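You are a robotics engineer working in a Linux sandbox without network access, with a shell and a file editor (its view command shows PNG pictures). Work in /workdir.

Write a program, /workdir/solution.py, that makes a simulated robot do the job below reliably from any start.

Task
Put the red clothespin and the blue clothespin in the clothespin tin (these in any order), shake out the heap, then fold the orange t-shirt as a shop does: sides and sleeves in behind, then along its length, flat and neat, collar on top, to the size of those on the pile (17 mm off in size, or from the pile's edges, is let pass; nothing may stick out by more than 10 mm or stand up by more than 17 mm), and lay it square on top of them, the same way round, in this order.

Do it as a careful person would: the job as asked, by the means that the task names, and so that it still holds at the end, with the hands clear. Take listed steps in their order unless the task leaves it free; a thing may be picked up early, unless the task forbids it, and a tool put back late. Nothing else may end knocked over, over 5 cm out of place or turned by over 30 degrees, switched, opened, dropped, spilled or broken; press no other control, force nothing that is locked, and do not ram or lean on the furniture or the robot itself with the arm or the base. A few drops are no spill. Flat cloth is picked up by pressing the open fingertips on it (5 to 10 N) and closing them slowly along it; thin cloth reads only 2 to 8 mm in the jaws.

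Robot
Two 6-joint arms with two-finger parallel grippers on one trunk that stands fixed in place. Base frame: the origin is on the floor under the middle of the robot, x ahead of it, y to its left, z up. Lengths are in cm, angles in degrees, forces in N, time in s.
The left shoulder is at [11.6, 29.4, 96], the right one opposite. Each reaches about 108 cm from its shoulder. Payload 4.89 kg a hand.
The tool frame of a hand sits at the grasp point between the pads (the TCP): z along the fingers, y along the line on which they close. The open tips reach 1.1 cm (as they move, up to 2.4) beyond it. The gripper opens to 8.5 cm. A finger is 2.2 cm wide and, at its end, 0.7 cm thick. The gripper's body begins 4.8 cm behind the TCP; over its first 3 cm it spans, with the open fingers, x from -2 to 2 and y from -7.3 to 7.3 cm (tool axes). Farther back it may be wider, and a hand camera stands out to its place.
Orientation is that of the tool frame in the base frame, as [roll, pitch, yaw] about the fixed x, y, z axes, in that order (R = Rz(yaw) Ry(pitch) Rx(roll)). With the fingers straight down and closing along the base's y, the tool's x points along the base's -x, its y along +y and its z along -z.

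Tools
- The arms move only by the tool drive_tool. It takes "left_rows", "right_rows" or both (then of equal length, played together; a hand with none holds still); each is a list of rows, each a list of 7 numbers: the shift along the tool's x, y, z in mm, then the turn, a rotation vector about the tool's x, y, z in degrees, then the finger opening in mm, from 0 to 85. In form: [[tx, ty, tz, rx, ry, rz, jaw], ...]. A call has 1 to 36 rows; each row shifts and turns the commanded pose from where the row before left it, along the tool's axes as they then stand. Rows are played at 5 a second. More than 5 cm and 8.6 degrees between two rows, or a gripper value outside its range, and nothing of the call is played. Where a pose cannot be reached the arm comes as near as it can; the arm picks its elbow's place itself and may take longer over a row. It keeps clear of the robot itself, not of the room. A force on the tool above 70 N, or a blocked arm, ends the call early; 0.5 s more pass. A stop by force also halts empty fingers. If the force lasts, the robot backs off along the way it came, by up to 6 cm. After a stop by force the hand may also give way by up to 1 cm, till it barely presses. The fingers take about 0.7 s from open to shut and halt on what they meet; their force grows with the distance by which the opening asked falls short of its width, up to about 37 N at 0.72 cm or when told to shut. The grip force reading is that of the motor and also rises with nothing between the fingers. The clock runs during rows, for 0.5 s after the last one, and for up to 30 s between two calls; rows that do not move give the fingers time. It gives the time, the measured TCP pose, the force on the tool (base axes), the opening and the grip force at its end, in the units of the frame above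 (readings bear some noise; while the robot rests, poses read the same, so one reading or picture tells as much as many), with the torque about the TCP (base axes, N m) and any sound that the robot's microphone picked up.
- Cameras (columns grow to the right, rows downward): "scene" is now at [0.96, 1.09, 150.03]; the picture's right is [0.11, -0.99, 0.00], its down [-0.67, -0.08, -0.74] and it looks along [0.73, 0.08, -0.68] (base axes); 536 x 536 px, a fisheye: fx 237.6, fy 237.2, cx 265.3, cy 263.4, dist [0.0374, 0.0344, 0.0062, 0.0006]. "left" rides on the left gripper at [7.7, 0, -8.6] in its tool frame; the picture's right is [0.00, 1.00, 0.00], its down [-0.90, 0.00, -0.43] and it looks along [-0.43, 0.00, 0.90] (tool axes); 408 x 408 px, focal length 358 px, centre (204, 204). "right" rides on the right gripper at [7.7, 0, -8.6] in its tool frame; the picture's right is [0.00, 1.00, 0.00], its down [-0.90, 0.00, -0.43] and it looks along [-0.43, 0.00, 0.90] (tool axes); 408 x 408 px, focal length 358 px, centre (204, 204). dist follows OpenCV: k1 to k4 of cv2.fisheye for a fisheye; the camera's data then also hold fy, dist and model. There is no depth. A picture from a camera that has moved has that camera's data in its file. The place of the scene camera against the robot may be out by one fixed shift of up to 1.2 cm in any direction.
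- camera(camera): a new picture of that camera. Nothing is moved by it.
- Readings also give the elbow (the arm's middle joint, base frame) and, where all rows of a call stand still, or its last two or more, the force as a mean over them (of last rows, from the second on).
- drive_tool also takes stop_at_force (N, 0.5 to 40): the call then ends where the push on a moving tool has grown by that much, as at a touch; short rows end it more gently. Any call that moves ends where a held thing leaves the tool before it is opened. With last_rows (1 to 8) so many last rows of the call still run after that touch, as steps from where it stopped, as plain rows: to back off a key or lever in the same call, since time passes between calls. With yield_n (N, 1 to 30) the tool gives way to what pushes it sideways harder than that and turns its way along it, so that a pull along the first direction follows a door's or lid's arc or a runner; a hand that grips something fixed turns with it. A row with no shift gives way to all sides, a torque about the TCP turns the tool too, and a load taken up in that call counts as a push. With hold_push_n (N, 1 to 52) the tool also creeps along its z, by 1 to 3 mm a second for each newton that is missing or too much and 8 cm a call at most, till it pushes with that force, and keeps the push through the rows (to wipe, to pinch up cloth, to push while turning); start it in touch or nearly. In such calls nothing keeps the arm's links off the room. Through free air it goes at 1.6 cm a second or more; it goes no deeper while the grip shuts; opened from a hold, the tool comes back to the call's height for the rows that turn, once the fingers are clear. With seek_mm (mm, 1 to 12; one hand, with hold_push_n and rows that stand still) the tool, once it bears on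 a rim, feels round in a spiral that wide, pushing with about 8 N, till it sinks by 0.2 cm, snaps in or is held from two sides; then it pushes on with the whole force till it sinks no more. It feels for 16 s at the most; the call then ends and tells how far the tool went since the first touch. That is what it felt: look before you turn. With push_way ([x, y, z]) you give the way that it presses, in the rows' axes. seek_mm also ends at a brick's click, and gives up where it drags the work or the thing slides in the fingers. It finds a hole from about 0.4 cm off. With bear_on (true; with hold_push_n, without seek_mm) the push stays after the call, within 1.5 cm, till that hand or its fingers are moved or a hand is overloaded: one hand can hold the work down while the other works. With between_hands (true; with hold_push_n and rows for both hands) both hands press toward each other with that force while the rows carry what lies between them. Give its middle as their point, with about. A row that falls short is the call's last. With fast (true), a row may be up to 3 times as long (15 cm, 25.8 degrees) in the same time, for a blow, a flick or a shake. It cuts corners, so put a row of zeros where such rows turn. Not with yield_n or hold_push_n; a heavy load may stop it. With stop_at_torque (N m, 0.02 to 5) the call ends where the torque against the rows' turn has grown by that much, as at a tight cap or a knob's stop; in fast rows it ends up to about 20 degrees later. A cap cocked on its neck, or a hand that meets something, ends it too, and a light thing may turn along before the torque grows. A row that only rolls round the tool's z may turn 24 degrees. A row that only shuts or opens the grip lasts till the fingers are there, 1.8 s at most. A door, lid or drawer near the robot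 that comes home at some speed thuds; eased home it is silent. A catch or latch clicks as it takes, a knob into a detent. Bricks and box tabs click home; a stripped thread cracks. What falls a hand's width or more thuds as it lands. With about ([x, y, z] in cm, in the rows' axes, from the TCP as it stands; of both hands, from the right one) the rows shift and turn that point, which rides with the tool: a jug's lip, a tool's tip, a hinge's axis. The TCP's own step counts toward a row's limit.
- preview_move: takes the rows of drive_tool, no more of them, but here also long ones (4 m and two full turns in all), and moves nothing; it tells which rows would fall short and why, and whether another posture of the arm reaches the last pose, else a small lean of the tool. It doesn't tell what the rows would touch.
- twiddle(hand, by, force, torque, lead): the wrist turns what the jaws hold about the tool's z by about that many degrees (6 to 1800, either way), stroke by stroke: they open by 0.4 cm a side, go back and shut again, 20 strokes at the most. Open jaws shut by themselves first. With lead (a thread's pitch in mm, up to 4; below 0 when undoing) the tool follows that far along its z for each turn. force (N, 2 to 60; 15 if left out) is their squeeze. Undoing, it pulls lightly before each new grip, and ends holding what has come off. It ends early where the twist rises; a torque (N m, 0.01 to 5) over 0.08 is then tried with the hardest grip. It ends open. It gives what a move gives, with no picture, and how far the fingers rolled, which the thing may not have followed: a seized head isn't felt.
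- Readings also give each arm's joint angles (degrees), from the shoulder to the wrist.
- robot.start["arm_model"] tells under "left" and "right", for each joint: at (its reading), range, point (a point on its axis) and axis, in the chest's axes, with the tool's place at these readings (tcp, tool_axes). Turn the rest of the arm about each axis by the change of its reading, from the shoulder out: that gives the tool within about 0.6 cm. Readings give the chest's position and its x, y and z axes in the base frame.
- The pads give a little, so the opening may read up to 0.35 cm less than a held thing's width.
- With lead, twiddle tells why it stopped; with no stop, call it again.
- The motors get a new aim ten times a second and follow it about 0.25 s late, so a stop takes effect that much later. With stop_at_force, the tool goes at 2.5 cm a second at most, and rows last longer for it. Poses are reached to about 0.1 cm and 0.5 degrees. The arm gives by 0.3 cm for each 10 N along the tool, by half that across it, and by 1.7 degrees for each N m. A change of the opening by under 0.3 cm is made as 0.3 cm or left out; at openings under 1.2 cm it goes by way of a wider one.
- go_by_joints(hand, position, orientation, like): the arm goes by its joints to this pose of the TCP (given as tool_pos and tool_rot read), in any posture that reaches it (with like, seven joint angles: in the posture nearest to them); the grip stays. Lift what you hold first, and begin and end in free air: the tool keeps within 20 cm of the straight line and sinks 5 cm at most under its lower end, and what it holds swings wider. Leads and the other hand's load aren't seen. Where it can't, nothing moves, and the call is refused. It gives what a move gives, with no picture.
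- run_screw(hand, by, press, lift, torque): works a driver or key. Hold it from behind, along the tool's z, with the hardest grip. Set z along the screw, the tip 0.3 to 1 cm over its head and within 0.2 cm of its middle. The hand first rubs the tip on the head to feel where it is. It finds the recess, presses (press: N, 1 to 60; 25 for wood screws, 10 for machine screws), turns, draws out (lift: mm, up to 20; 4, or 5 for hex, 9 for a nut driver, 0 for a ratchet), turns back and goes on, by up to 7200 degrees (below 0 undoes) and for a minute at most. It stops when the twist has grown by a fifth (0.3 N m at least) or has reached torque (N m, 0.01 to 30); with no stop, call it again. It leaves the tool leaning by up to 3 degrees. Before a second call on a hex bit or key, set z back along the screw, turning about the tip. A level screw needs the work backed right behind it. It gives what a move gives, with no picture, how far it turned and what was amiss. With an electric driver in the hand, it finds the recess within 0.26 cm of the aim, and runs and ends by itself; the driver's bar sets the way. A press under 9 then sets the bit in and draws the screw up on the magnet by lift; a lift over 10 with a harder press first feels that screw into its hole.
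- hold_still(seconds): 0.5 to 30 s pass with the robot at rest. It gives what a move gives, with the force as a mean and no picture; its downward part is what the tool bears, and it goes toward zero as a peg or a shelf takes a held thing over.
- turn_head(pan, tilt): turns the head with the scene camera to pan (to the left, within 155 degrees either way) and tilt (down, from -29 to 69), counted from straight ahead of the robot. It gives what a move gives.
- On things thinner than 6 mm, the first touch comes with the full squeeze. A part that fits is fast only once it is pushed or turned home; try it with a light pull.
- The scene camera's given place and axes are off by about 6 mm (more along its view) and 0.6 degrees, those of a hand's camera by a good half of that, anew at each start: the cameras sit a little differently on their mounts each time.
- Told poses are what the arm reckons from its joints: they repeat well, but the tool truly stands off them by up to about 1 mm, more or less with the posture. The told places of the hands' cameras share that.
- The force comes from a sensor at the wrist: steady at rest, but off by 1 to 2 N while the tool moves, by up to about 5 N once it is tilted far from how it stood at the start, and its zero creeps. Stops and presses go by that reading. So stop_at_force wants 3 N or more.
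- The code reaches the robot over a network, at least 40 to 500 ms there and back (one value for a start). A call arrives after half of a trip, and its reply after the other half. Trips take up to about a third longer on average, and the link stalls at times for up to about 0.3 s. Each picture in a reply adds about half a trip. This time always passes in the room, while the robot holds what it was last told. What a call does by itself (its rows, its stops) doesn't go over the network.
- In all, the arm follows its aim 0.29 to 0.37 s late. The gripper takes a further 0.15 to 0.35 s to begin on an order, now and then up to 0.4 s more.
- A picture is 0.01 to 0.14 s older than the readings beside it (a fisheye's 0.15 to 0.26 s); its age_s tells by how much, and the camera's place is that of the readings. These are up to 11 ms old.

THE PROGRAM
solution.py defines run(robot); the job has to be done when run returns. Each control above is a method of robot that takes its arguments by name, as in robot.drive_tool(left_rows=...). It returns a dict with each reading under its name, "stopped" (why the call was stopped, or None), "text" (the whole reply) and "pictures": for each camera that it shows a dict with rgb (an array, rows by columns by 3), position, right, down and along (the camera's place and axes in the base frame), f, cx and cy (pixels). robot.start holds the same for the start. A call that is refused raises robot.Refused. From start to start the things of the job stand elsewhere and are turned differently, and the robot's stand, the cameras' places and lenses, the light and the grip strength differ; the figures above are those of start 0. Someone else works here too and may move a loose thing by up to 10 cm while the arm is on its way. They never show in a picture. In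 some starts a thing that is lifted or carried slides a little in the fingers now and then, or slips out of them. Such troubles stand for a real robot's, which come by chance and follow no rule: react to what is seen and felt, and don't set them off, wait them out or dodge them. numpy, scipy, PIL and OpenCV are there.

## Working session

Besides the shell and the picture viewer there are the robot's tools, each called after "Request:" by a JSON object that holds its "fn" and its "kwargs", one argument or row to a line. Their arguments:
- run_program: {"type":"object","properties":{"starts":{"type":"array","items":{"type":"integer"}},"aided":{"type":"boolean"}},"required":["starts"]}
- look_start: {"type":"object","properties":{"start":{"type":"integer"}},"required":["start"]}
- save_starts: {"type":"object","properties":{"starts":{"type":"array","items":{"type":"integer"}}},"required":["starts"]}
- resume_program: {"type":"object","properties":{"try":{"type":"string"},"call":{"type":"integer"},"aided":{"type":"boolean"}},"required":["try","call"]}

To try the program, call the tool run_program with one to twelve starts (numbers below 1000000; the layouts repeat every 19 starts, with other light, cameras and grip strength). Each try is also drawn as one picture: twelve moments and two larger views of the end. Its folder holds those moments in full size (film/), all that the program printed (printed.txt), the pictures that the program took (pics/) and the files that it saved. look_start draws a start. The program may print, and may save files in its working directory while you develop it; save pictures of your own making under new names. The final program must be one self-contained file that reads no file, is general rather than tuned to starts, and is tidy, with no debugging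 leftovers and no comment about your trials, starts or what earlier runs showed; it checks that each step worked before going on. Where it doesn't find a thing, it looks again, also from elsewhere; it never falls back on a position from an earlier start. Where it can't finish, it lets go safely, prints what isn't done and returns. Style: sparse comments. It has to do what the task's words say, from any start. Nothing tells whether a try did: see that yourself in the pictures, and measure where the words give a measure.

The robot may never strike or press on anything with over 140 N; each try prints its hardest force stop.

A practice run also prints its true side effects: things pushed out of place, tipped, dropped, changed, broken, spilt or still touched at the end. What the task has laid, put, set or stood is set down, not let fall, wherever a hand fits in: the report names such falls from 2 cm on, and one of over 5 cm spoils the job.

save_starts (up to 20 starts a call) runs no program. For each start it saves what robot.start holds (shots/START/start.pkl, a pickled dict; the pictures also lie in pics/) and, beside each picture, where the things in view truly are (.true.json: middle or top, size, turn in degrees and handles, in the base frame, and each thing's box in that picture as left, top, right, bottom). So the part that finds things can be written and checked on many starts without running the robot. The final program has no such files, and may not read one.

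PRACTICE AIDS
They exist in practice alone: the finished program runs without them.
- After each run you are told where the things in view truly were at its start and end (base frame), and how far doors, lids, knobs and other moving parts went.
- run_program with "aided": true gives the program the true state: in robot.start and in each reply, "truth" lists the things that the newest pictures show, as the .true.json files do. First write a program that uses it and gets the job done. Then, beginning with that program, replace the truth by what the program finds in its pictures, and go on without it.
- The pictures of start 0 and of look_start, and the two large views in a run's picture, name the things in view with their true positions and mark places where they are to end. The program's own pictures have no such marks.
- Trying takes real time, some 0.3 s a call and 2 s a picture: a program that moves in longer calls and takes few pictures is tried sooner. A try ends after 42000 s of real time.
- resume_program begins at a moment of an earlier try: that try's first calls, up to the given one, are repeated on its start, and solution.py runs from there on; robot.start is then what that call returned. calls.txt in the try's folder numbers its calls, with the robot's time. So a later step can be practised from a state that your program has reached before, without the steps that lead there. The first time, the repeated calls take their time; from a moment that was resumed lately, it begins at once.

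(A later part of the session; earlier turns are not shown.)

```bash
cd /workdir/dev; cat src/30_hands.py
```

```text
MAX_YAW = 150.0
PINCH_FORCE = 5.5
LEAN_STEPS = sorted((10.0 * np.array(step) for step in itertools.product(range(-9, 10), repeat=2)), key=np.linalg.norm)


def heel(rot):
    """From the lowest edge of the fingertips to their middle."""
    return 1.1 * rot[:, 0] * np.clip(rot[2, 0] / 0.15, -1, 1)


def yaw_of(rot):
    return attitude(rot)[2]


def lean_of(rot):
    """The way in which the tips lean, as long as the lean in degrees."""
    return unit(rot[:2, 2]) * np.degrees(np.arccos(np.clip(-rot[2, 2], -1, 1)))


class Hands(Rig):
    """What the hands can do with cloth."""

    def leaning(self, hand, tip, yaw, least=0):
        """A waypoint at this yaw that leans outward just enough to reach the place."""
        arm = self.arms[hand]
        for lean in range(least, 76, 5):
            rot = fingers_down(np.clip(yaw, -MAX_YAW + 15, MAX_YAW - 15), lean, heading(tip[:2] - arm.foot))
            if arm.reaches(tip + [1.5, 0, 1], rot):
                break
        return tip, rot

    def survey(self, middle=(78, 10), height=46, level=0.3):
        """The shirt as both hand cameras see it, from either side."""
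        x = min(middle[0], 70 + 0.7 * (46 - height))
        y = np.clip(middle[1], -10, 22)
        self.travel({h: (*self.leaning(h, above((x, y + SIDE[h] * max(0.45 * height, 15)), height), -90 * SIDE[h]), 85) for h in HANDS})
        sight = Sight([self.look(h) for h in HANDS], level)
        show(self, sight)  #dbg
        return sight

    def pinch_poses(self, hand, xy, closing, yaw=0.0, tips=None):
        """Poses with both fingertips level on the place, each with its cost.

        The best closes along the given heading, is near the given yaw and leans its tips along `tips`.
        """
        arm, choices = self.arms[hand], []
        out = xy - arm.foot
        for off in range(-180, 180, 15):
            turned = wrap(closing - 90 + off)
            wanted = 0 if tips is None else tips @ way(turned)
            for lean in range(-48, 49, 8):
                if abs(turned) <= MAX_YAW and np.linalg.norm(out) < 94 + 0.45 * lean * (way(turned) @ unit(out)):
                    cost = 0.7 * abs(lean - wanted) + 0.6 * abs(wrap(off, 180)) + 0.3 * max(abs(turned - yaw) - 45, 0)
                    choices.append((cost, turned, lean))
        for cost, turned, lean in sorted(choices):
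            rot = fingers_down(turned, lean)
            tip = above(xy) + heel(rot)
            balls = arm.balls(tip, rot)
            if balls is not None and arm.reaches(tip + 7 * UP, rot):
                yield cost, (tip, rot), balls

    def pinch_plans(self, grips):
        """Poses for the grips at which the arms keep off each other, best first."""
        choices = [list(itertools.islice(self.pinch_poses(h, *grip), 60 if len(grips) > 1 else 1)) for h, grip in grips.items()]
        for chosen in sorted(itertools.product(*choices), key=lambda pair: sum(c[0] for c in pair)):
            if len(chosen) == 1 or gap(chosen[0][2], chosen[1][2]) > 4:
                yield {h: c[1] for h, c in zip(grips, chosen)}

    def plan_pinch(self, grips):
        return next(self.pinch_plans(grips), None)

    def leans(self, hand, tip, yaw, wanted):
        """Poses at a place that the arm reaches, the nearest to the wanted lean of the tips first."""
        arm = self.arms[hand]
        for off in LEAN_STEPS:
            lean = np.linalg.norm(wanted + off)
            rot = fingers_down(yaw, lean, heading(wanted + off)) if lean < 67 else None
            if rot is not None and np.linalg.norm(tip[:2] - 26 * rot[:2, 2] - arm.foot) < 95:
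                balls = arm.balls(tip, rot)
                if balls is not None and arm.reaches(tip + [0.4, 0, 1], rot):
                    yield off @ off, (tip, rot), balls

    def plan_pair(self, wishes):
        """Poses of both hands as near to their wishes (place, yaw, lean) as the arms allow, or None."""
        for count in (2, 25):
            choices = [list(itertools.islice(self.leans(h, *wishes[h]), count)) for h in HANDS]
            for left, right in sorted(itertools.product(*choices), key=lambda pair: pair[0][0] + pair[1][0]):
                if gap(left[2], right[2]) > 4.5:
                    return {"left": left[1], "right": right[1]}
        return None

    def plan_route(self, poses, wishes):
        """Clear routes from the poses through a row of wishes for each hand, or None."""
        routes = {h: [] for h in HANDS}
        for pair in zip(wishes["left"], wishes["right"]):
            found = self.plan_pair(dict(zip(HANDS, pair)))
            if found is None:
                return None
            for hand in HANDS:
                routes[hand].append(found[hand])
        return routes if self.clear(routes, poses, 2.5) else None

    def pressed(self, hand, force):
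        """Where to command a hand that touches the table so that it presses with this force."""
        return self.tip(hand) + self.give(hand) + UP * np.clip((self.force(hand)[2] - force) * GIVE, -0.35, 0.6)

    def stroke(self, places, openings, still=(0, 0), thickness=0):
        """Runs the jaws through the openings, one a row; the finger that lies toward `still` stays in place.

        The slight sway keeps the rows from waiting for the fingers.
        """
        tracks = {}
        for hand, tip in places.items():
            rot = self.pose(hand)[1]
            follow = np.r_[rot[:2, 1] * np.clip(2 * rot[:2, 1] @ still, -1, 1), -abs(rot[2, 1])] / 20
            before = np.maximum([self.jaw[hand], *openings], thickness)
            tracks[hand] = [(tip + 0.04 * (-1) ** i * rot[:, 0] + (before[0] - before[i]) * follow, rot, jaw) for i, jaw in enumerate(openings)]
        self.play(tracks)

    def hover(self, poses, opening):
        """Brings the hands over their places; a hand that has none, and holds nothing, makes way."""
        goals = {h: (*self.lifted(h, *pose), opening) for h, pose in poses.items()}
        if any(self.holds(h) for h in HANDS):
            self.move({h: [goal] for h, goal in goals.items()})
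        else:
            self.travel({h: goals.get(h, self.rest(h)) for h in HANDS})

    def pinch(self, poses, opening=26, still=(0, 0)):
        """Presses the open fingertips on the cloth and closes them along it."""
        self.hover(poses, opening)
        self.move({h: [(tip + z * UP,) for z in (4.2, 1.5, 0.4, 0)] for h, (tip, _) in poses.items()})
        self.stroke({h: self.pressed(h, PINCH_FORCE) for h in poses}, opening * np.array([1, 0.78, 0.56, 0, 0, 0]), still)

    def let_go(self, hands, smooth=True):
        """Opens the fingertips on the cloth, which undoes the pinch, and lifts them off it."""
        if smooth:
            self.move({h: [(above(self.tip(h), heel(self.pose(h)[1])[2] + 0.1),)] for h in hands}, step=0.6)
            self.stroke({h: self.pressed(h, 3) for h in hands}, (0, 14, 22, 30, 30))
        else:
            self.stroke({h: self.tip(h) for h in hands}, (22, 22))

    def carry(self, routes, **options):
        """Moves what the hands hold, and makes sure that they still do."""
        stopped = self.move(routes, **options)
        if not all(self.holds(h) for h in routes):
            raise Trouble("the cloth is not in the fingers")
        if stopped and "stop_at_force" not in options:
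            raise Trouble(stopped)

    def pull_taut(self):
        """Draws the hands apart until the cloth is straight between them; gives their distance."""
        line = self.tip("left") - self.tip("right")
        room = (56 - np.linalg.norm(line)) / 2
        self.carry({h: [(self.tip(h) + SIDE[h] * room * unit(line),)] for h in HANDS}, step=0.5, stop_at_force=3)
        return np.linalg.norm(self.tip("left") - self.tip("right")) - V.get("slack", 1.0)

    def shake(self, places):
        swings = [np.array([-3.0, 0, -2.0]) * k for k in (0, 2, 2, 0, 0, 2, 2, 0, 0)]
        self.play({h: [(tip + swing, self.pose(h)[1], 0) for swing in swings] for h, tip in places.items()}, fast=True)


def show(rig, sight, pose=None, marks=(), text=""):  #dbg
    im = np.clip(sight.rgb, 0, 255).astype(np.uint8); px = lambda xy: np.round(sight.grid.cells(np.asarray(xy)[..., :2])[..., ::-1]).astype(np.int32)  #dbg
    if pose is not None:  #dbg
        for p, d in zip(px(placed(SEAM, pose)), sight.misfit(pose)[0]): cv2.circle(im, tuple(map(int, p)), 1, (0, 255, 0) if d < 1 else (255, 0, 255), -1)  #dbg
    for xy, closing, *_ in marks: cv2.polylines(im, [px([xy + 1.4 * way(closing), xy - 1.4 * way(closing)])], 0, (0, 255, 255), 2)  #dbg
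    cv2.putText(im, "%.0fs A%.0f %s" % (rig.now["t"], sight.area, text), (130, 75), 0, 0.55, (255, 255, 0), 1)  #dbg
    cv2.imwrite("top_%03d.png" % rig.shots, im[55:, 20:420, ::-1] if sight.middle[1] > -8 else im[55:, 190:, ::-1]); print("SIGHT", rig.shots, round(sight.area), sight.whole, text, flush=True)  #dbg
```

```bash
cd /workdir/dev; cat src/20_sight.py src/40_unfold.py
```

```text
# Half the shirt's outline: along it from the hem, and across from its middle.
HEM, ARMPIT, CUFF_LOW, CUFF, SHOULDER, COLLAR_BASE, COLLAR = np.array(
    [(0, 16), (24.8, 16), (22.5, 19.2), (30.4, 25.7), (38.4, 14.7), (42, 7.2), (43.4, 6)])
HALF = np.array([(0, 0), HEM, ARMPIT, CUFF_LOW, CUFF, SHOULDER, COLLAR_BASE, COLLAR, (42.3, 3.5), (41.9, 0)])
PILE_HEIGHT = 4.5


def square_to(v):
    """The direction a quarter turn to the left."""
    return np.stack([-v[..., 1], v[..., 0]], -1)


def placed(points, pose):
    along = way(pose[2])
    return pose[:2] + np.asarray(points, float) @ np.array([along, square_to(along)])


def local(points, pose):
    along = way(pose[2])
    return (np.asarray(points, float) - pose[:2]) @ np.array([along, square_to(along)]).T


def resampled(loop, spacing, smooth=1):
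    """Evenly spaced points of a closed line, with their outward normals."""
    loop = loop if cv2.contourArea(loop.astype(np.float32), True) > 0 else loop[::-1]
    loop = np.vstack([loop, loop[:1]])
    run = np.r_[0, np.cumsum(np.linalg.norm(np.diff(loop, axis=0), axis=1))]
    marks = np.arange(spacing / 2, run[-1], spacing)
    points = np.stack([np.interp(marks, run, values) for values in loop.T], -1)
    return points, square_to(unit(np.roll(points, smooth, 0) - np.roll(points, -smooth, 0)))


def outline_of(mask, grid):
    loop = max(cv2.findContours(mask.astype(np.uint8), cv2.RETR_EXTERNAL, cv2.CHAIN_APPROX_NONE)[0], key=len)
    edge, normal = resampled(ndimage.gaussian_filter1d(grid.place(loop[:, 0, ::-1]), 1, axis=0, mode="wrap"), 0.4, 2)
    return edge + 0.5 * grid.cell * normal, normal


PATTERN = np.vstack([HALF, HALF[-2:0:-1] * [1, -1]])
PATTERN_AREA = cv2.contourArea(PATTERN.astype(np.float32))
SEAM, SEAM_NORMAL = resampled(PATTERN, 0.8)


def orange(rgb):
    red, blue, _ = tints(rgb)
    return (red > 0.3) & (red - blue > 0.7) & (blue < -0.1 - 0.3 * red)


class Sight:
    """The shirt's outline on a level plane: what every picture that shows a place takes for cloth."""

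    grid = Grid((52, *TABLE[1:]))

    def __init__(self, pictures, height=0.3):
        grid = self.grid
        cloth, plain, shown = np.ones(grid.shape, bool), np.zeros(grid.shape, bool), np.zeros(grid.shape, bool)
        self.rgb = np.zeros((*grid.shape, 3), np.float32)  #dbg
        for picture in pictures:
            rgb, seen = grid.view(picture, height)
            self.rgb[seen] = np.where(shown[seen, None], (self.rgb[seen] + rgb[seen]) / 2, rgb[seen])  #dbg
            rgb = cv2.GaussianBlur(rgb, (0, 0), 0.7)
            dyed = orange(rgb) & seen
            parts = blobs(morph(dyed, cv2.MORPH_OPEN, 2), 25 / grid.cell ** 2)
            near = morph(morph(sum(parts, np.zeros(grid.shape)), cv2.MORPH_CLOSE, 22), cv2.MORPH_DILATE, 2)
            inside = morph(near, cv2.MORPH_ERODE, 3)
            cloth &= ~seen | (near & dyed) | (inside & (tints(rgb)[0] > -0.03))
            plain |= dyed
            shown |= seen
        found = blobs(morph(cloth & shown, cv2.MORPH_OPEN, 1), 60 / grid.cell ** 2)
        if not found:
            raise Trouble("the t-shirt is not in view")
        self.mask = ndimage.binary_fill_holes(found[0])
        self.points = grid.xy[self.mask]
        self.middle, self.area = self.points.mean(0), len(self.points) * grid.cell ** 2
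        self.depth = grid.cell * (ndimage.distance_transform_edt(self.mask) - ndimage.distance_transform_edt(~self.mask))
        self.ink = grid.xy[morph((self.depth > 0.7) & cloth & ~plain, cv2.MORPH_OPEN, 1)]
        self.whole = not (morph(self.mask, cv2.MORPH_DILATE, 2) & ~shown).any()
        self.edge, self.normal = outline_of(self.mask, grid)
        self.tree = spatial.cKDTree(np.c_[self.edge, 2 * self.normal])

    def misfit(self, pose):
        """For each point of the pattern's outline, how far the nearest edge of like direction is, and which."""
        return self.tree.query(np.c_[placed(SEAM, pose), 2 * placed(SEAM_NORMAL, pose * [0, 0, 1])])

    def refined(self, pose):
        for reach in (3, 2, 2, 1.5, 1.2, 1, 1, 1):
            distance, nearest = self.misfit(pose)
            points, normal = placed(SEAM, pose), self.normal[nearest]
            weight = np.exp(-0.5 * (distance / reach) ** 2)[:, None]
            rows = weight * np.c_[normal, np.radians((square_to(points - pose[:2]) * normal).sum(1))]
            misses = weight[:, 0] * ((self.edge[nearest] - points) * normal).sum(1)
            pose = pose + np.linalg.solve(rows.T @ rows + 0.02 * np.eye(3), rows.T @ misses)
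        return pose

    def beyond(self, pose):
        """The area of cloth that lies outside the pattern."""
        corners = np.round(self.grid.cells(placed(PATTERN, pose))[:, ::-1]).astype(np.int32)
        rest = cv2.polylines(cv2.fillPoly(self.mask.astype(np.uint8), [corners], 0), [corners], True, 0, 10)
        return rest.sum() * self.grid.cell ** 2

    def fits(self):
        """Poses (hem's middle, heading to the collar) at which the pattern follows the edge, best first."""
        guesses = []
        for angle in range(0, 360, 6):
            spin = np.array([0, 0, angle])
            i, j = np.nonzero(self.normal[::2] @ placed(SEAM_NORMAL, spin).T > 0.96)
            shifts = self.edge[::2][i] - placed(SEAM, spin)[j] - self.middle
            votes = ndimage.gaussian_filter(np.histogram2d(*shifts.T, 100, [(-50, 50)] * 2)[0], 1)
            peaks = np.argwhere((votes == ndimage.maximum_filter(votes, 7)) & (votes > 0.8 * votes.max()))
            guesses += [(votes[tuple(peak)], np.r_[self.middle + peak - 49.5, angle]) for peak in peaks]
        scored = []
        for _, pose in sorted(guesses, key=lambda guess: -guess[0])[:30]:
            pose = self.refined(pose)
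            if all(np.abs(placed(PATTERN, pose) - placed(PATTERN, other)).max() > 3 for _, other in scored):
                scored.append((0.8 * np.exp(-self.misfit(pose)[0] ** 2).sum() - 0.1 * self.beyond(pose), pose))
        return sorted(scored, key=lambda fit: -fit[0])


def extent(edge, angle):
    """The rectangle round an outline: its pose (middle of the near end, heading), length and width."""
    points = local(edge, np.array([0, 0, angle]))
    low, high = points.min(0), points.max(0)
    return np.r_[placed((low[0], (low[1] + high[1]) / 2), np.array([0, 0, angle])), angle], *(high - low)


def side_line(edge, pose, side, start, end):
    """Slope and offset of the straight line along one side of an outline, in the pose's axes."""
    along, across = local(edge, pose).T
    chosen = (along > start) & (along < end) & (side * across > 3)
    if chosen.sum() < 8:
        raise Trouble("the cloth has no straight side")
    return stats.siegelslopes(across[chosen], along[chosen])[:2]


def squared(edge, angle):
    """The rectangle round a folded shirt that runs with its two sides."""
    pose, length, _ = extent(edge, angle)
    slope = np.mean([side_line(edge, pose, side, 0.12 * length, 0.8 * length)[0] for side in (1, -1)])
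    return extent(edge, angle + np.degrees(np.arctan(slope)))


def find_pile(picture):
    """The top shirt of the pile: its pose (middle of the fold, heading to the collar), length and width, or None."""
    grid = Grid()
    rgb, seen = grid.view(picture, PILE_HEIGHT - 1.1)
    red, blue, _ = tints(cv2.GaussianBlur(rgb, (0, 0), 0.7))
    found = blobs(morph((blue - red > 0.42) & (blue > 0.05) & seen, cv2.MORPH_CLOSE, 2), 150 / grid.cell ** 2)
    if not found:
        return None
    edge = outline_of(ndimage.binary_fill_holes(found[0]), grid)[0]
    _, sides, angle = cv2.minAreaRect(edge.astype(np.float32))
    ends = [squared(edge, wrap(angle + 90 * (sides[0] < sides[1]) + half)) for half in (0, 180)]

    def notch(end):
        along, across = local(edge, end[0]).T
        return end[1] - along[np.abs(across) < 1.5].max()

    return max(ends, key=notch)


FLAT = np.array([74.0, -10.5, 90.0])
TOP_EDGE = unit(SHOULDER - CUFF)


def on_side(point, side):
    return np.asarray(point) * [1, side]


def inset(sight, xy, depth):
    """The place nearest to xy that lies so deep inside the cloth's edge."""
    inner = sight.grid.xy[np.abs(sight.depth - depth) < 0.15]
    inner = inner[inner[:, 0] > TABLE[0] + 1.8]
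    return inner[np.argmin(np.linalg.norm(inner - xy, axis=1))]


def tip_grip(sight, tip):
    """A pinch across a tip of the cloth."""
    inward = unit(sight.points[np.linalg.norm(sight.points - tip, axis=1) < 5].mean(0) - tip)
    return inset(sight, tip + 1.8 * inward, 1.2), heading(inward) + 90


def side_grips(sight, pose, side):
    """Pinches on one side of the shirt: the left hand's at the sleeve's end, the right hand's at the hem."""
    edge = on_side(local(sight.edge, pose), side)
    grips = {}
    for hand, corner, along, outward in (("left", CUFF, TOP_EDGE, (0.1, 1)), ("right", HEM, np.array([1.0, 0]), (-0.8, 0.6))):
        found = edge[np.argmin(np.linalg.norm(edge - corner - 5 * np.array(outward), axis=1))]
        xy = inset(sight, placed(on_side(found + (V.get("along", 2.0) if hand == "left" else 2.0) * along, side), pose), V.get("inset", 1.4))
        grips[hand] = (xy, pose[2] + heading(on_side(along, side)) + 90)
    return grips


def lay_in_line(hands, hand, height):
    """Lets the shirt hang from one hand and lays it along the table's edge, lowest point first."""
    yaw = yaw_of(hands.pose(hand)[1])
    start, end = ((72, -8), (68, 47)) if hand == "left" else ((70, 28), (66, -12))
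    top = hands.leaning(hand, above(start, height), yaw)
    routes, idle = {hand: [(hands.tip(hand) + 4 * UP,), top]}, OTHER[hand]
    if not hands.clear(routes, margin=8):
        hands.move({idle: [(hands.tip(idle) + 4 * UP,), hands.rest(idle)]})
    hands.carry(routes)
    hands.shake({hand: top[0]})
    hands.carry({hand: [hands.leaning(hand, above(end, 2), yaw)]})
    hands.let_go([hand], smooth=False)


def take_two(hands, grips):
    """Pinches with both hands; gives their yaws once the line between them runs across the robot."""
    line = grips["left"][0] - grips["right"][0]
    twist = wrap(90 - heading(line))
    wishes = {h: (*grips[h], -60 * SIDE[h] - twist) for h in HANDS}
    poses = hands.plan_pinch(wishes) if abs(twist) < 125 else None
    if poses:
        hands.pinch(poses, V.get("opening", 26))
    else:
        poses = {h: (hands.plan_pinch({h: wishes[h]}) or {}).get(h) for h in HANDS}
        if None in poses.values():
            raise Trouble("the t-shirt is out of reach")
        hands.travel({"left": hands.rest("left")})
        hands.pinch({"right": poses["right"]})
        radius = max(0.9 * np.linalg.norm(line), 27)
        arc = [grips["left"][0] - radius * way(heading(line) + share * twist) for share in (0.25, 0.5, 0.75, 1)]
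        yaw = yaw_of(poses["right"][1])
        hands.carry({"right": [(hands.tip("right") + 6 * UP,)] + [hands.leaning("right", above((np.clip(x, 55, 95), y), 9), yaw) for x, y in arc]})
        hands.pinch({"left": poses["left"]}, opening=36)
    return {h: yaw_of(poses[h][1]) + twist for h in HANDS}


def hang_from_two(hands, yaws, x, height, tilt=0.0):
    """Lifts the shirt by both hands, pulls it straight and shakes it; gives the distance of the hands."""
    line = hands.tip("left") - hands.tip("right")
    span, middle = np.linalg.norm(line), (hands.tip("left") + hands.tip("right"))[:2] / 2
    start = {h: yaw_of(hands.pose(h)[1]) for h in HANDS}

    def at(hand, share, apart):
        level, rise = way(share * tilt)
        arm = SIDE[hand] * apart / 2 * np.r_[level * way(heading(line) + share * wrap(90 - heading(line))), rise]
        return above(middle + share * ((x, 7) - middle), 4 + share * (height - 4)) + arm

    routes = {h: [(hands.tip(h) + 4 * UP,)] for h in HANDS}
    for h in HANDS:
        routes[h] += [hands.leaning(h, at(h, u, span), start[h] + u * (yaws[h] - start[h])) for u in (0.33, 0.67)]
        routes[h].append((at(h, 1, span), hands.leaning(h, at(h, 1, span) + [2, 0, 2], yaws[h])[1]))
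    hands.carry(routes)
    span = hands.pull_taut()
    print("SPAN", span)  #dbg
    hands.shake({h: at(h, 1, span - 0.5) for h in HANDS})
    hands.look("scene")  #dbg
    return span


def spread(hands, grips):
    """Shakes the shirt out between both hands and lays it toward the robot."""
    yaws = take_two(hands, grips)
    span = hang_from_two(hands, yaws, 96, 36)
    hands.carry({h: [hands.leaning(h, above((62, 10 + SIDE[h] * span / 2), 1.5), yaws[h])] for h in HANDS})
    hands.let_go(HANDS, smooth=False)


def lay_sideways(hands, grips, side):
    """Shakes the shirt out by one side and lays it face down, collar to the left."""
    yaws = take_two(hands, grips)
    tilt = V.get("tilt", 15)
    span = hang_from_two(hands, yaws, *((90, 45) if side > 0 else (48, 42)), tilt)
    length, lead = span * way(tilt)
    routes = {}
    for h, y, ahead in (("left", FLAT[1] + 2 + length, lead), ("right", FLAT[1] + 2, 0)):
        x = FLAT[0] - side * (15 + ahead)
        if side > 0:
            path = [(FLAT[0] + 28, 42 + ahead), (FLAT[0] + 17, 33 + ahead), (x + ahead, 1 + ahead), (x, 1)]
        else:
            path = [(50, 4 + ahead), (60 + ahead, 3), (x - 3, 3), (x, 1)]
        routes[h] = [hands.leaning(h, above((along, y), height), yaws[h] + tilt * side) for along, height in path]
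    hands.carry(routes, step=4.8)
    hands.let_go(HANDS, smooth=side < 0 and V.get("smooth", True))


def matched(sight, pose, start, end, side):
    """The share of a stretch of the pattern's outline that the cloth's edge follows."""
    distance = sight.misfit(pose)[0]
    points = on_side(SEAM, side)
    between = np.linalg.norm(points - start, axis=1) + np.linalg.norm(points - end, axis=1) < np.linalg.norm(end - start) + 0.3
    return np.mean(distance[between] < 1.3)


def open_sides(sight, fits):
    """Sides of the shirt that can be told by a flat sleeve or by the hem, as (pose, side), best first."""
    sides = []
    for score, pose in fits[:6]:
        beyond = sight.beyond(pose)
        hem = min(matched(sight, pose, on_side(HEM, -1), HEM, 1), max(matched(sight, pose, HEM, HEM + (12, 0), side) for side in (1, -1)))
        for side in (1, -1):
            cuff, top = matched(sight, pose, CUFF_LOW, CUFF, side), matched(sight, pose, CUFF, COLLAR_BASE, side)
            corner, pit, sleeve = sight.grid.read(sight.depth, placed(on_side([HEM, ARMPIT + (-4.5, 1.5), CUFF], side), pose))
            by_sleeve = min(cuff, top) > 0.35 and score + 20 * (cuff + top) > 64 and corner > -10 and pit < -0.6 and beyond < 60
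            by_hem = hem > 0.78 and score > max(28, fits[0][0] - 4) and beyond < 110 and sleeve > -10
            by_body = score > max(48, fits[0][0] - 1) and sight.area > 0.72 * PATTERN_AREA
            print("   side", round(score), pose.round(), side, "cuff %.2f top %.2f hem %.2f corner %.1f pit %.1f sleeve %.1f beyond %.0f" % (cuff, top, hem, corner, pit, sleeve, beyond), by_sleeve, by_hem, by_body) if cuff + top > 0.8 or hem > 0.7 or score == fits[0][0] else 0  #dbg
            if by_sleeve or by_hem or by_body:
                sides.append((score + 20 * (cuff + top + by_sleeve) + (corner + sleeve) / 2, pose, side))
    return [(pose, side) for _, pose, side in sorted(sides, key=lambda entry: -entry[0])]


def face_up(sight):
    return len(sight.ink) * sight.grid.cell ** 2 > 1.0


def lies_ready(sight, pose, leeway):
    """Whether the shirt lies flat and face down with its collar to the left; the near sleeve may hang."""
    outline = placed(SEAM, pose)
    misses = np.abs(sight.grid.read(sight.depth, outline))
    at_neck = misses[(SEAM[:, 0] > SHOULDER[0]) & (np.abs(SEAM[:, 1]) < 11)].max()
    all_round = misses[outline[:, 0] > TABLE[0] + 1].mean()
    print("   ready?", pose.round(1), "neck %.1f mean %.2f" % (at_neck, all_round), face_up(sight))  #dbg
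    placed_well = abs(wrap(pose[2] - FLAT[2])) < 20 and np.abs(placed((20, 0), pose) - placed((20, 0), FLAT)).max() < 7
    return placed_well and not face_up(sight) and at_neck < 1.5 * leeway and all_round < leeway


def tips_of(sight):
    """The corners of the outline's hull."""
    return cv2.approxPolyDP(cv2.convexHull(sight.edge.astype(np.float32)), 1.5, True)[:, 0].astype(float)


def farthest(some, others):
    """The two points that lie farthest apart, the left one first."""
    return sorted(max(itertools.product(some, others), key=lambda pair: np.linalg.norm(pair[0] - pair[1])), key=lambda xy: -xy[1])


def put_down(hands):
    """Lays whatever the hands still hold on the table and opens them."""
    holding = [h for h in HANDS if hands.holds(h)]
    if len(holding) == 1:
        with contextlib.suppress(Trouble):
            return lay_in_line(hands, holding[0], 52 if holding[0] == "left" else 42)
    if holding:
        middle = np.mean([hands.tip(h)[:2] for h in holding], 0)
        hands.move({h: [hands.leaning(h, above(hands.tip(h)[:2] - middle + (84, 8), z), yaw_of(hands.pose(h)[1])) for z in (12, 3)] for h in holding})
        hands.let_go(holding, smooth=False)


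def shake_out(hands):
    """Works the shirt open until it lies ready for folding; gives its sight and pose.

    Hung from any point, its lowest point is a corner. Hung from two corners, it shows a whole side.
    """
    middle, held, moves = (80, 6), [], []
    for _ in range(V.get("rounds", 20)):
        sight = hands.survey(middle)
        if not sight.whole:
            sight = hands.survey(sight.middle)
        fits = sight.fits() if sight.area > 0.4 * PATTERN_AREA else []
        if moves[-1:] == ["side"]:
            fits = sorted(((score + 8 * (abs(wrap(pose[2] - FLAT[2])) < 25), pose) for score, pose in fits), key=lambda fit: -fit[0])
        if fits and lies_ready(sight, fits[0][1], 1 + V.get("leeway", 0.25) * max(moves.count("side") - 1, 0)):
            return sight, fits[0][1]
        if time.time() - T0 > V.get("wall", 1e9): break  #dbg
        sides = [(pose, side, side_grips(sight, pose, side)) for pose, side in open_sides(sight, fits)]
        sides = [entry for entry in sides if all(hands.plan_pinch({h: grip}) for h, grip in entry[2].items())]
        tips = tips_of(sight)
        fresh = [tip for tip in tips if all(np.linalg.norm(tip - xy) > 10 for xy in held)] or list(tips)
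        ends = farthest(fresh, fresh)
        across = moves[-1:] != ["line"] and float(np.linalg.norm(ends[0] - ends[1])) > 29
        ends = ends if across else farthest(fresh, tips)
        grips = {h: tip_grip(sight, end) for h, end in zip(HANDS, ends)}
        wide = (across or np.linalg.norm(ends[0] - ends[1]) > 34) and all(hands.plan_pinch({h: grips[h]}) for h in HANDS)
        try:
            if sides and moves[-4:] != ["side"] * 4:
                pose, side, grips = sides[0]
                moves.append("side")
                show(hands, sight, pose, grips.values(), "side %d up %d" % (side, face_up(sight)))  #dbg
                lay_sideways(hands, grips, -side if face_up(sight) else side)
            elif wide and len(moves) > 1 and moves[-2 - across:] != ["spread"] * (2 + across):
                moves.append("spread")
                show(hands, sight, None, grips.values(), "spread")  #dbg
                spread(hands, grips)
            else:
                origin = held or [sight.middle]
                fresh.sort(key=lambda tip: -min(np.linalg.norm(tip - xy) for xy in origin))
                grips = next(filter(hands.plan_pinch, ({h: tip_grip(sight, tip)} for h in HANDS for tip in fresh)), None)
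                if grips is None:
                    break
                moves.append("line")
                show(hands, sight, None, grips.values(), "line")  #dbg
                hands.pinch(hands.plan_pinch(grips), opening=V.get("opening", 26))
                hand = next(iter(grips))
                lay_in_line(hands, hand, 54 if hand == "left" else 42)
            held = [hands.tip(h)[:2] for h in grips]
        except Trouble as trouble:
            print("Taking hold anew:", trouble)
            put_down(hands)
            held = []
        middle = (70, 22) if moves[-1] == "line" else (78, 10)
    raise Trouble("the t-shirt did not come to lie open")
```

```bash
cd /workdir/dev; cat src/50_fold.py src/60_stack.py e5.py devmain.py
```

```text
STRIP_X = 83.0
FOLD_OPENING = 22.0
SIZE_LIMIT = 1.4


def fold_over(hands, grips, shifts, crease, inward, level, loop):
    """Pinches an edge with both hands, draws it out by the shifts and lays it over the crease.

    The fingers let go at the height `level`; `loop` is the length that the bend takes up.
    """
    for poses in itertools.islice(hands.pinch_plans(grips), 0, 120, 8):
        wishes, pinched = {}, {}
        for hand, (tip, rot) in poses.items():
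            follow = V.get("fold_opening", FOLD_OPENING) / 20 * rot[:, 1] * np.clip(2 * rot[:2, 1] @ inward, -1, 1)
            start = grips[hand][0] + follow[:2] + shifts[hand]
            reach = (crease - start) @ inward - loop / 2
            arc = [way(angle) for angle in (0, 50, 90, 130, 180)]
            shares = [(1 - cos) / 2 for cos, _ in arc]
            heights = [max(1 + share * (level - 1), min(0.7 * reach, 9) * sin) for share, (_, sin) in zip(shares, arc)]
            places = [tip + follow + UP] + [above(start + 2 * share * reach * inward, z) for share, z in zip(shares, heights)]
            places += [places[-1] + np.r_[run * inward, rise] for run, rise in ((3, 0.3), (3.5, 5))]
            leans = [lean_of(rot) + share * (-V.get("fold_lean", 35) * inward - lean_of(rot)) for share in [0, *shares, 1, 1]]
            wishes[hand] = [(place, yaw_of(rot), lean) for place, lean in zip(places, leans)]
            pinched[hand] = (tip + follow, rot)
        routes = hands.plan_route(pinched, wishes)
        if routes:
            break
    else:
        raise Trouble("the fold is out of reach")
    print("FOLD", {h: [(p.round(1).tolist(), lean_of(r).round().tolist(), round(yaw_of(r))) for p, r in routes[h]] for h in HANDS})  #dbg
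    hands.pinch(poses, V.get("fold_opening", FOLD_OPENING), inward)
    for deeper in (0.4, 0.8):
        missed = {h: (tip + deeper * np.r_[inward, 0], rot) for h, (tip, rot) in poses.items() if not hands.holds(h)}
        if missed:
            hands.pinch(missed, FOLD_OPENING + 6, inward)
    if not all(hands.holds(h) for h in HANDS):
        hands.let_go(HANDS, smooth=False)
        raise Trouble("the cloth is not in the fingers")
    hands.carry({h: routes[h][:-2] for h in HANDS}, step=3)
    hands.look("left"); hands.look("right")  #dbg
    hands.move({h: [(hands.tip(h) + np.r_[run * inward, 0], None, 18) for run in (0.1, 0.2, 0.6)] + routes[h][-2:] for h in HANDS}, step=2.5)


def corner_near(sight, pose, corner, outward):
    """Where the cloth has the pattern's corner, in the pose's axes."""
    edge = local(sight.edge, pose)
    return edge[np.argmin(np.linalg.norm(edge - corner - 5 * unit(outward), axis=1))]


def fold_side(hands, sight, pose, side, strip, width, drag=0.0):
    """Folds one side in, with its sleeve, along the edge of the strip that is to be left."""
    inward, grips, shifts = -side * square_to(way(strip[2])), {}, {}
    depth = V.get("fold_inset", 1.4)
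    for hand, corner, outward, within in (("left", CUFF, (0.1, 1), (-0.3, -depth - 0.7)), ("right", HEM, (-1, 1), (1.5, -depth))):
        found = corner_near(sight, pose, on_side(corner, side), on_side(outward, side))
        due = placed(on_side(corner, side), pose)
        short = (due - placed(found, pose)) * (due[0] > TABLE[0] + 0.5)
        grips[hand] = (inset(sight, placed(found + on_side(within, side), pose), depth), heading(inward), -90 * SIDE[hand])
        shifts[hand] = short * np.clip(np.linalg.norm(short) - 0.8, 0, 1) - drag * inward
        print("   corner", hand, found.round(1))  #dbg
    show(hands, sight, pose, grips.values(), "fold %d" % side)  #dbg
    fold_over(hands, grips, shifts, placed((20, side * width / 2), strip), inward, 2.0 + 0.2 * side, 0.8)


def along_edge(sight, pose, side, offset):
    """The pose moved so that a folded side runs `offset` from its middle."""
    slope, across = side_line(sight.edge, pose, side, 4, 37)
    pose = np.r_[placed((0, across), pose), pose[2] + np.degrees(np.arctan(slope))]
    return np.r_[placed((0, -side * offset), pose), pose[2]]


def fold_sides(hands, sight, pose, width):
    """Folds both sides in; gives the heading of the strip that is left."""
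    drag = max(STRIP_X - placed((25, 0), pose)[0], 0)
    strip = np.r_[placed((0, -drag), pose), pose[2]]
    fold_side(hands, sight, pose, -1, strip, width, drag)
    sight = hands.survey((80, 10))
    pose = sight.refined(strip)
    strip = along_edge(sight, pose, -1, width / 2)
    off = local(placed([(0, 0), (COLLAR[0], 0)], strip), pose)[:, 1]
    print("FAR EDGE off", off.round(1).tolist(), pose.round(1))  #dbg
    if np.abs(off).max() > V.get("limit", 2.5):
        raise Trouble("the first side lies askew")
    fold_side(hands, sight, pose, 1, strip, width)
    return strip[2]


def fold_length(hands, angle, length, width):
    """Lays the hem over onto the shoulders; gives the pose of the packet (middle of the fold, heading to the collar)."""
    sight = hands.survey((80, 10), 38, 0.5)
    strip, long, wide = squared(sight.edge, angle)
    print("STRIP", strip.round(1), long, wide, [np.round(side_line(sight.edge, strip, s, 4, 37), 3) for s in (1, -1)])  #dbg
    if abs(wide - width) > V.get("limit", SIZE_LIMIT + 0.8):
        raise Trouble("the sides are not folded to size")
    strip[:2] = placed((long - COLLAR[0], 0), strip)
    grips, shifts = {}, {}
    for hand, side in zip(HANDS, (-1, 1)):
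        found = corner_near(sight, strip, (0, side * wide / 2), (-1, side))
        xy = inset(sight, placed(found + (1.5, -1.5 * side), strip), V.get("fold_inset", 1.4))
        grips[hand] = (xy, strip[2] - side * V.get("hem_closing", 40), -45 * side)
        shifts[hand] = -max(found[0] - 0.6, 0) * way(strip[2])
    show(hands, sight, strip, grips.values(), "length")  #dbg
    fold_over(hands, grips, shifts, placed((COLLAR[0] - length, 0), strip), way(strip[2]), 3.0, 1.6)
    sight = hands.survey((80, 20), 34, 0.7)
    packet, long, wide = squared(sight.edge, strip[2])
    show(hands, sight, None, (), "packet %.1f x %.1f" % (long, wide))  #dbg
    if max(abs(long - length), abs(wide - width)) > V.get("limit", SIZE_LIMIT + 0.5):
        raise Trouble("the t-shirt is not folded to size")
    return sight, packet, long, wide


BOARD = np.array([28.0, 24.0])
LAYING_Y = -17.0
TAKE_OPENING = 36.0
BITE = 2.7


def look_down(hands, xy, aside=0.0):
    """A picture from the right hand's camera over a place on the pile."""
    tip = above(xy + (0, aside), 33) + [min(82 - xy[0], 1), 0, 0]
    tip, rot = next(hands.leans("right", tip, 0, np.array([-20.0, 0])))[1]
    hands.travel({"right": (tip, rot, 85)})
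    return hands.look("right")


def see_pile(hands, middle=None):
    """The pose (middle, heading to the collar), length and width of the pile's top shirt, from right above it."""
    for _ in range(4):
        if middle is None:
            pose, length, _ = search(hands, find_pile, "pile", ["right"])
            middle = placed((length / 2, 0), pose)
        found, aimed, middle = find_pile(look_down(hands, middle)), middle, None
        if found is not None:
            pose, length, width = found
            middle = placed((length / 2, 0), pose)
            if np.linalg.norm(middle - aimed) < 3 and 14 < width < length < 30:
                print("PILE", middle.round(2), round(pose[2], 1), round(length, 1), round(width, 1), hands.truth.get("folded blue t-shirt"))  #dbg
                return np.r_[middle, pose[2]], length, width
    raise Trouble("the pile is not where it seemed")


def push_board(hands, board, goal):
    """Slides the pile's board to a pose, with two fingertips at the edge that faces away from it."""
    shift = local(goal[:2], board)
    ahead = np.sign(shift) * (np.abs(shift) == np.abs(shift).max())
    contact = np.clip(-shift * abs(ahead @ BOARD) / 2 / (ahead @ shift), -7, 7) * (ahead == 0) - ahead * (BOARD / 2 + 1.1)
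    start, end = placed(contact - 1.6 * ahead, board), placed(contact, goal)
    yaw = wrap(board[2] + heading(ahead))
    yaw = yaw if abs(yaw) < MAX_YAW - 15 else wrap(yaw + 180)
    lean = max((lean_of(hands.leaning("right", above(xy), yaw)[1]) @ way(yaw) for xy in (start, end)), key=abs)
    rots = [fingers_down(yaw + turned, lean) for turned in (0, np.clip(wrap(goal[2] - board[2]), -abs(ahead @ shift), abs(ahead @ shift)))]
    level = heel(rots[0])[2] - 0.35
    hands.travel({"right": (above(start, 10), rots[0], 60), "left": hands.rest("left")})
    hands.go("right", above(start, level), step=0.5, stop_at_force=6)
    if hands.tip("right")[2] < TABLE_Z + level + 0.45:
        hands.go("right", above(placed(contact, board), level), step=1)
        hands.go("right", above(end, level), rots[1], step=1.5)
    back = hands.tip("right")[:2] - 2 * unit(end - start)
    hands.move({"right": [(above(back, 1),), (above(back, 12),)]})


def on_fold(middle, facing, half, pitch, splays):
    """Poses of both hands on the packet's fold; the tips pitch toward where its face looks, and splay toward each other."""
    frame = turn(UP, facing) @ turn([0, -1, 0], pitch)
    return {h: (middle + SIDE[h] * half * frame[:, 1], frame @ fingers_down(-90 * SIDE[h], splay)) for h, splay in zip(HANDS, splays)}


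def plan_take(hands, packet, half):
    """Poses from which the outer fingers slide along the table into the packet's fold, and their splays."""
    opening = V.get("take", TAKE_OPENING)
    middle = above(placed((opening / 20 - 0.8, 0), packet))
    for splays in ((left, apart - left) for apart in (30, 33, 36, 27) for left in range(6, -18, -2)):
        poses = on_fold(middle, packet[2] - 180, half, -V.get("take_lean", 22), splays)
        poses = {h: (tip + heel(rot) / 2 + (heel(rot)[2] / 2 + abs(rot[2, 1]) * (opening / 20 + 0.7)) * UP, rot) for h, (tip, rot) in poses.items()}
        if hands.clear({h: [(tip + (0.3, 0, -0.5),), (tip + 8 * UP,)] for h, (tip, _) in poses.items()}, poses, 3.2):
            return poses, np.array(splays, float)
    raise Trouble("the folded t-shirt is out of reach")


def laying_route(packet, pile, long, half, splays, pitch, tuck):
    """Waypoints from the packet's place to over the pile, and on until it lies there."""
    end, droop = placed((BITE - long / 2, 0), pile), pitch / 22
    over, height = placed((long / 2 - droop + V.get("beyond", 1.0), 0), pile), PILE_HEIGHT + long - BITE - droop / 2
    start, facing = placed((long / 2, 0), packet), packet[2] - 180
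    steps = [on_fold(above(placed((BITE + 1, 0), packet), 4), facing, half, -20, splays), on_fold(above(start, long - 4), facing + 4, half, 0, splays)]
    for share in (0.35, 0.7, 1):
        middle = above(start + share * (over - start), height + 3 - 1.5 * share)
        steps.append(on_fold(middle, facing + share * (pile[2] - facing), half, np.sqrt(share) * pitch, splays + tuck))
    for ahead, up in ((1, 1), (0.7, 0.8), (0.3, 0.45), (0.05, 0.15), (0, 0)):
        middle = above(end + ahead * (over - end), PILE_HEIGHT + 1.8 + up * (height - PILE_HEIGHT - 1.8))
        steps.append(on_fold(middle, pile[2], half, pitch + (1 - up) * (60 - pitch), splays + tuck))
    return {h: [step[h] for step in steps] for h in HANDS}


def lay_on_pile(hands, packet, long, wide, pile):
    """Lets the packet hang from its fold, and draws it onto the pile collar first, so that it turns face up."""
    half, opening = wide / 2 - V.get("within", 4.0), V.get("take", TAKE_OPENING)
    poses, splays = plan_take(hands, packet, half)
    for more in range(8):
        routes = laying_route(packet, pile, long, half, splays, V.get("pitch", 40) + 4 * more, V.get("tuck", 4) + 2 * more)
        if hands.clear(routes, poses, 2.5):
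            break
    else:
        raise Trouble("the pile is out of reach")
    print("LAY", more, splays, {h: [(p.round(1).tolist(), lean_of(r).round().tolist(), round(yaw_of(r))) for p, r in routes[h]] for h in HANDS})  #dbg
    hands.hover(poses, opening)
    hands.move({h: [(tip + z * UP,) for z in (4.2, 2, 0.8, 0.2)] for h, (tip, _) in poses.items()})
    hands.look("left"); hands.look("right")  #dbg
    hands.stroke({h: hands.pressed(h, 4) for h in HANDS}, opening * np.array([1, 0.85, 0.7, 0.55, 0.4, 0, 0, 0]), way(packet[2]), 11)
    hands.look("left"); hands.look("right")  #dbg
    if not all(hands.holds(h) for h in HANDS):
        hands.let_go(HANDS, smooth=False)
        raise Trouble("the folded t-shirt is not in the fingers")
    hands.carry({h: routes[h][:5] for h in HANDS}, step=4)
    hands.look("scene"); hands.look("left"); hands.look("right")  #dbg
    hands.carry({h: routes[h][5:] for h in HANDS}, step=2.5)
    hands.look("left"); hands.look("right")  #dbg
    away = [(0, 0.1), (0, 0.3), (0, 0.5), (4.5, 0.8), (7, 5)]
    hands.move({h: [(hands.tip(h) + np.r_[-run * way(pile[2]), rise], None, 10 * hands.width(h) + 14) for run, rise in away] for h in HANDS}, step=2)


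def see_stack(hands, pile):
    """The pose (middle, heading to the collar), length and width of the t-shirt on the pile."""
    sight = Sight([look_down(hands, pile[:2], aside) for aside in (4, -4)], PILE_HEIGHT + 0.8)
    laid, long, wide = squared(sight.edge, pile[2])
    show(hands, sight, None, (), "stack %.1f x %.1f" % (long, wide))  #dbg
    return np.r_[placed((long / 2, 0), laid), laid[2]], long, wide


def corners(pose, length, width):
    return placed([(u * length / 2, v * width / 2) for u in (-1, 1) for v in (1, -1)], pose)


def draw_near(hands, pile):
    """Slides the pile to where both hands reach over it; gives its pose there."""
    angle = min(pile[2], 14)
    goal = np.array([np.clip(pile[0] - (LAYING_Y - pile[1]) * np.tan(np.radians(pile[2] + angle) / 2), 76, 82.5), LAYING_Y, angle])
    for _ in range(4):
        if np.abs(pile - goal)[:2].max() < 2.5:
            break
        push_board(hands, pile, goal)
        pile = see_pile(hands, goal[:2])[0]
    return pile


def stack(hands, packet, long, wide):
    """Lays the folded t-shirt on the pile, and leaves the pile where it stood."""
    home, length, width = see_pile(hands)
    pile = draw_near(hands, home)
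    lay_on_pile(hands, packet, long, wide, pile)
    laid, long, wide = see_stack(hands, pile)
    misses = local(corners(laid, long, wide), pile) - corners(np.zeros(3), length, width)
    print("MISSES", misses.round(1).tolist())  #dbg
    offset = np.r_[local(pile[:2], laid), pile[2] - laid[2]]
    for _ in range(4):
        if np.abs(pile - home)[:2].max() < 1.0:
            break
        push_board(hands, pile, home)
        laid = see_stack(hands, home)[0]
        pile = np.r_[placed(offset[:2], laid), laid[2] + offset[2]]
        print("BACK", pile.round(1), home.round(1), hands.truth.get("folded blue t-shirt"))  #dbg
    return np.abs(misses).max()


VARIANTS = [
    dict(within=4), dict(within=5, tuck=0, tilt=8), dict(within=2.5, along=5),
    dict(within=4, take_lean=35, opening=22, hem_closing=0), dict(within=5, tilt=8, along=5, fold_opening=26), dict(within=3, tuck=14, take=44),
    dict(within=4, pitch=60, hem_closing=70), dict(within=5, take=44, tilt=8, fold_lean=50), dict(within=3, along=4, take_lean=12),
    dict(within=4, opening=22, fold_lean=20), dict(within=5, take_lean=35, tilt=12, along=4), dict(within=4, take=30, fold_opening=26, smooth=False)]


def experiment(robot, k):
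    V.update(dict(limit=4.0, leeway=0.5, wall=5200, rounds=10)); V.update(VARIANTS[k % 12]); print(V)
    h = Hands(robot)
    if not getattr(robot, "skip_pins", False):
        calibrate(h)
        try:
            stow_pins(h)
        except Trouble as t:
            print("PINS FAILED", t)
    sight, pose = shake_out(h)
    angle = fold_sides(h, sight, pose, 18.0)
    sight, packet, long, wide = fold_length(h, angle, 22.8, 18.0)
    return stack(h, packet, long, wide)

import sys, traceback
STARTS=[[51.56, 47.58, 108.7], [48.02, 35.55, 104.77], [46.96, 37.92, 108.81], [49.77, 42.37, 105.94], [44.55, 42.95, 105.82], [50.48, 53.3, 101.81], [60.03, 42.79, 105.07], [62.37, 47.93, 101.67], [62.48, 46.49, 103.58], [46.52, 39.58, 101.62], [54.48, 51.62, 110.63], [52.68, 53.24, 102.97], [57.72, 45.57, 107.72], [50.66, 42.48, 109.15], [60.19, 44.39, 104.46], [60.28, 47.09, 107.26], [51.66, 47.24, 103.86], [49.25, 50.39, 108.47], [44.63, 44.69, 105.59]]
def run(robot):
    real=sys.stdout; sys.stdout=open('log.txt','w',buffering=1)
    k=int(np.argmin(np.linalg.norm(np.array(STARTS)-robot.start['left_tool_pos'],axis=1)))
    try:
        experiment(robot,k)
    except BaseException as e:
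        traceback.print_exc(file=sys.stdout); print('EXC',repr(e)[:150],file=real)
    finally:
        sys.stdout.flush(); sys.stdout=real
```

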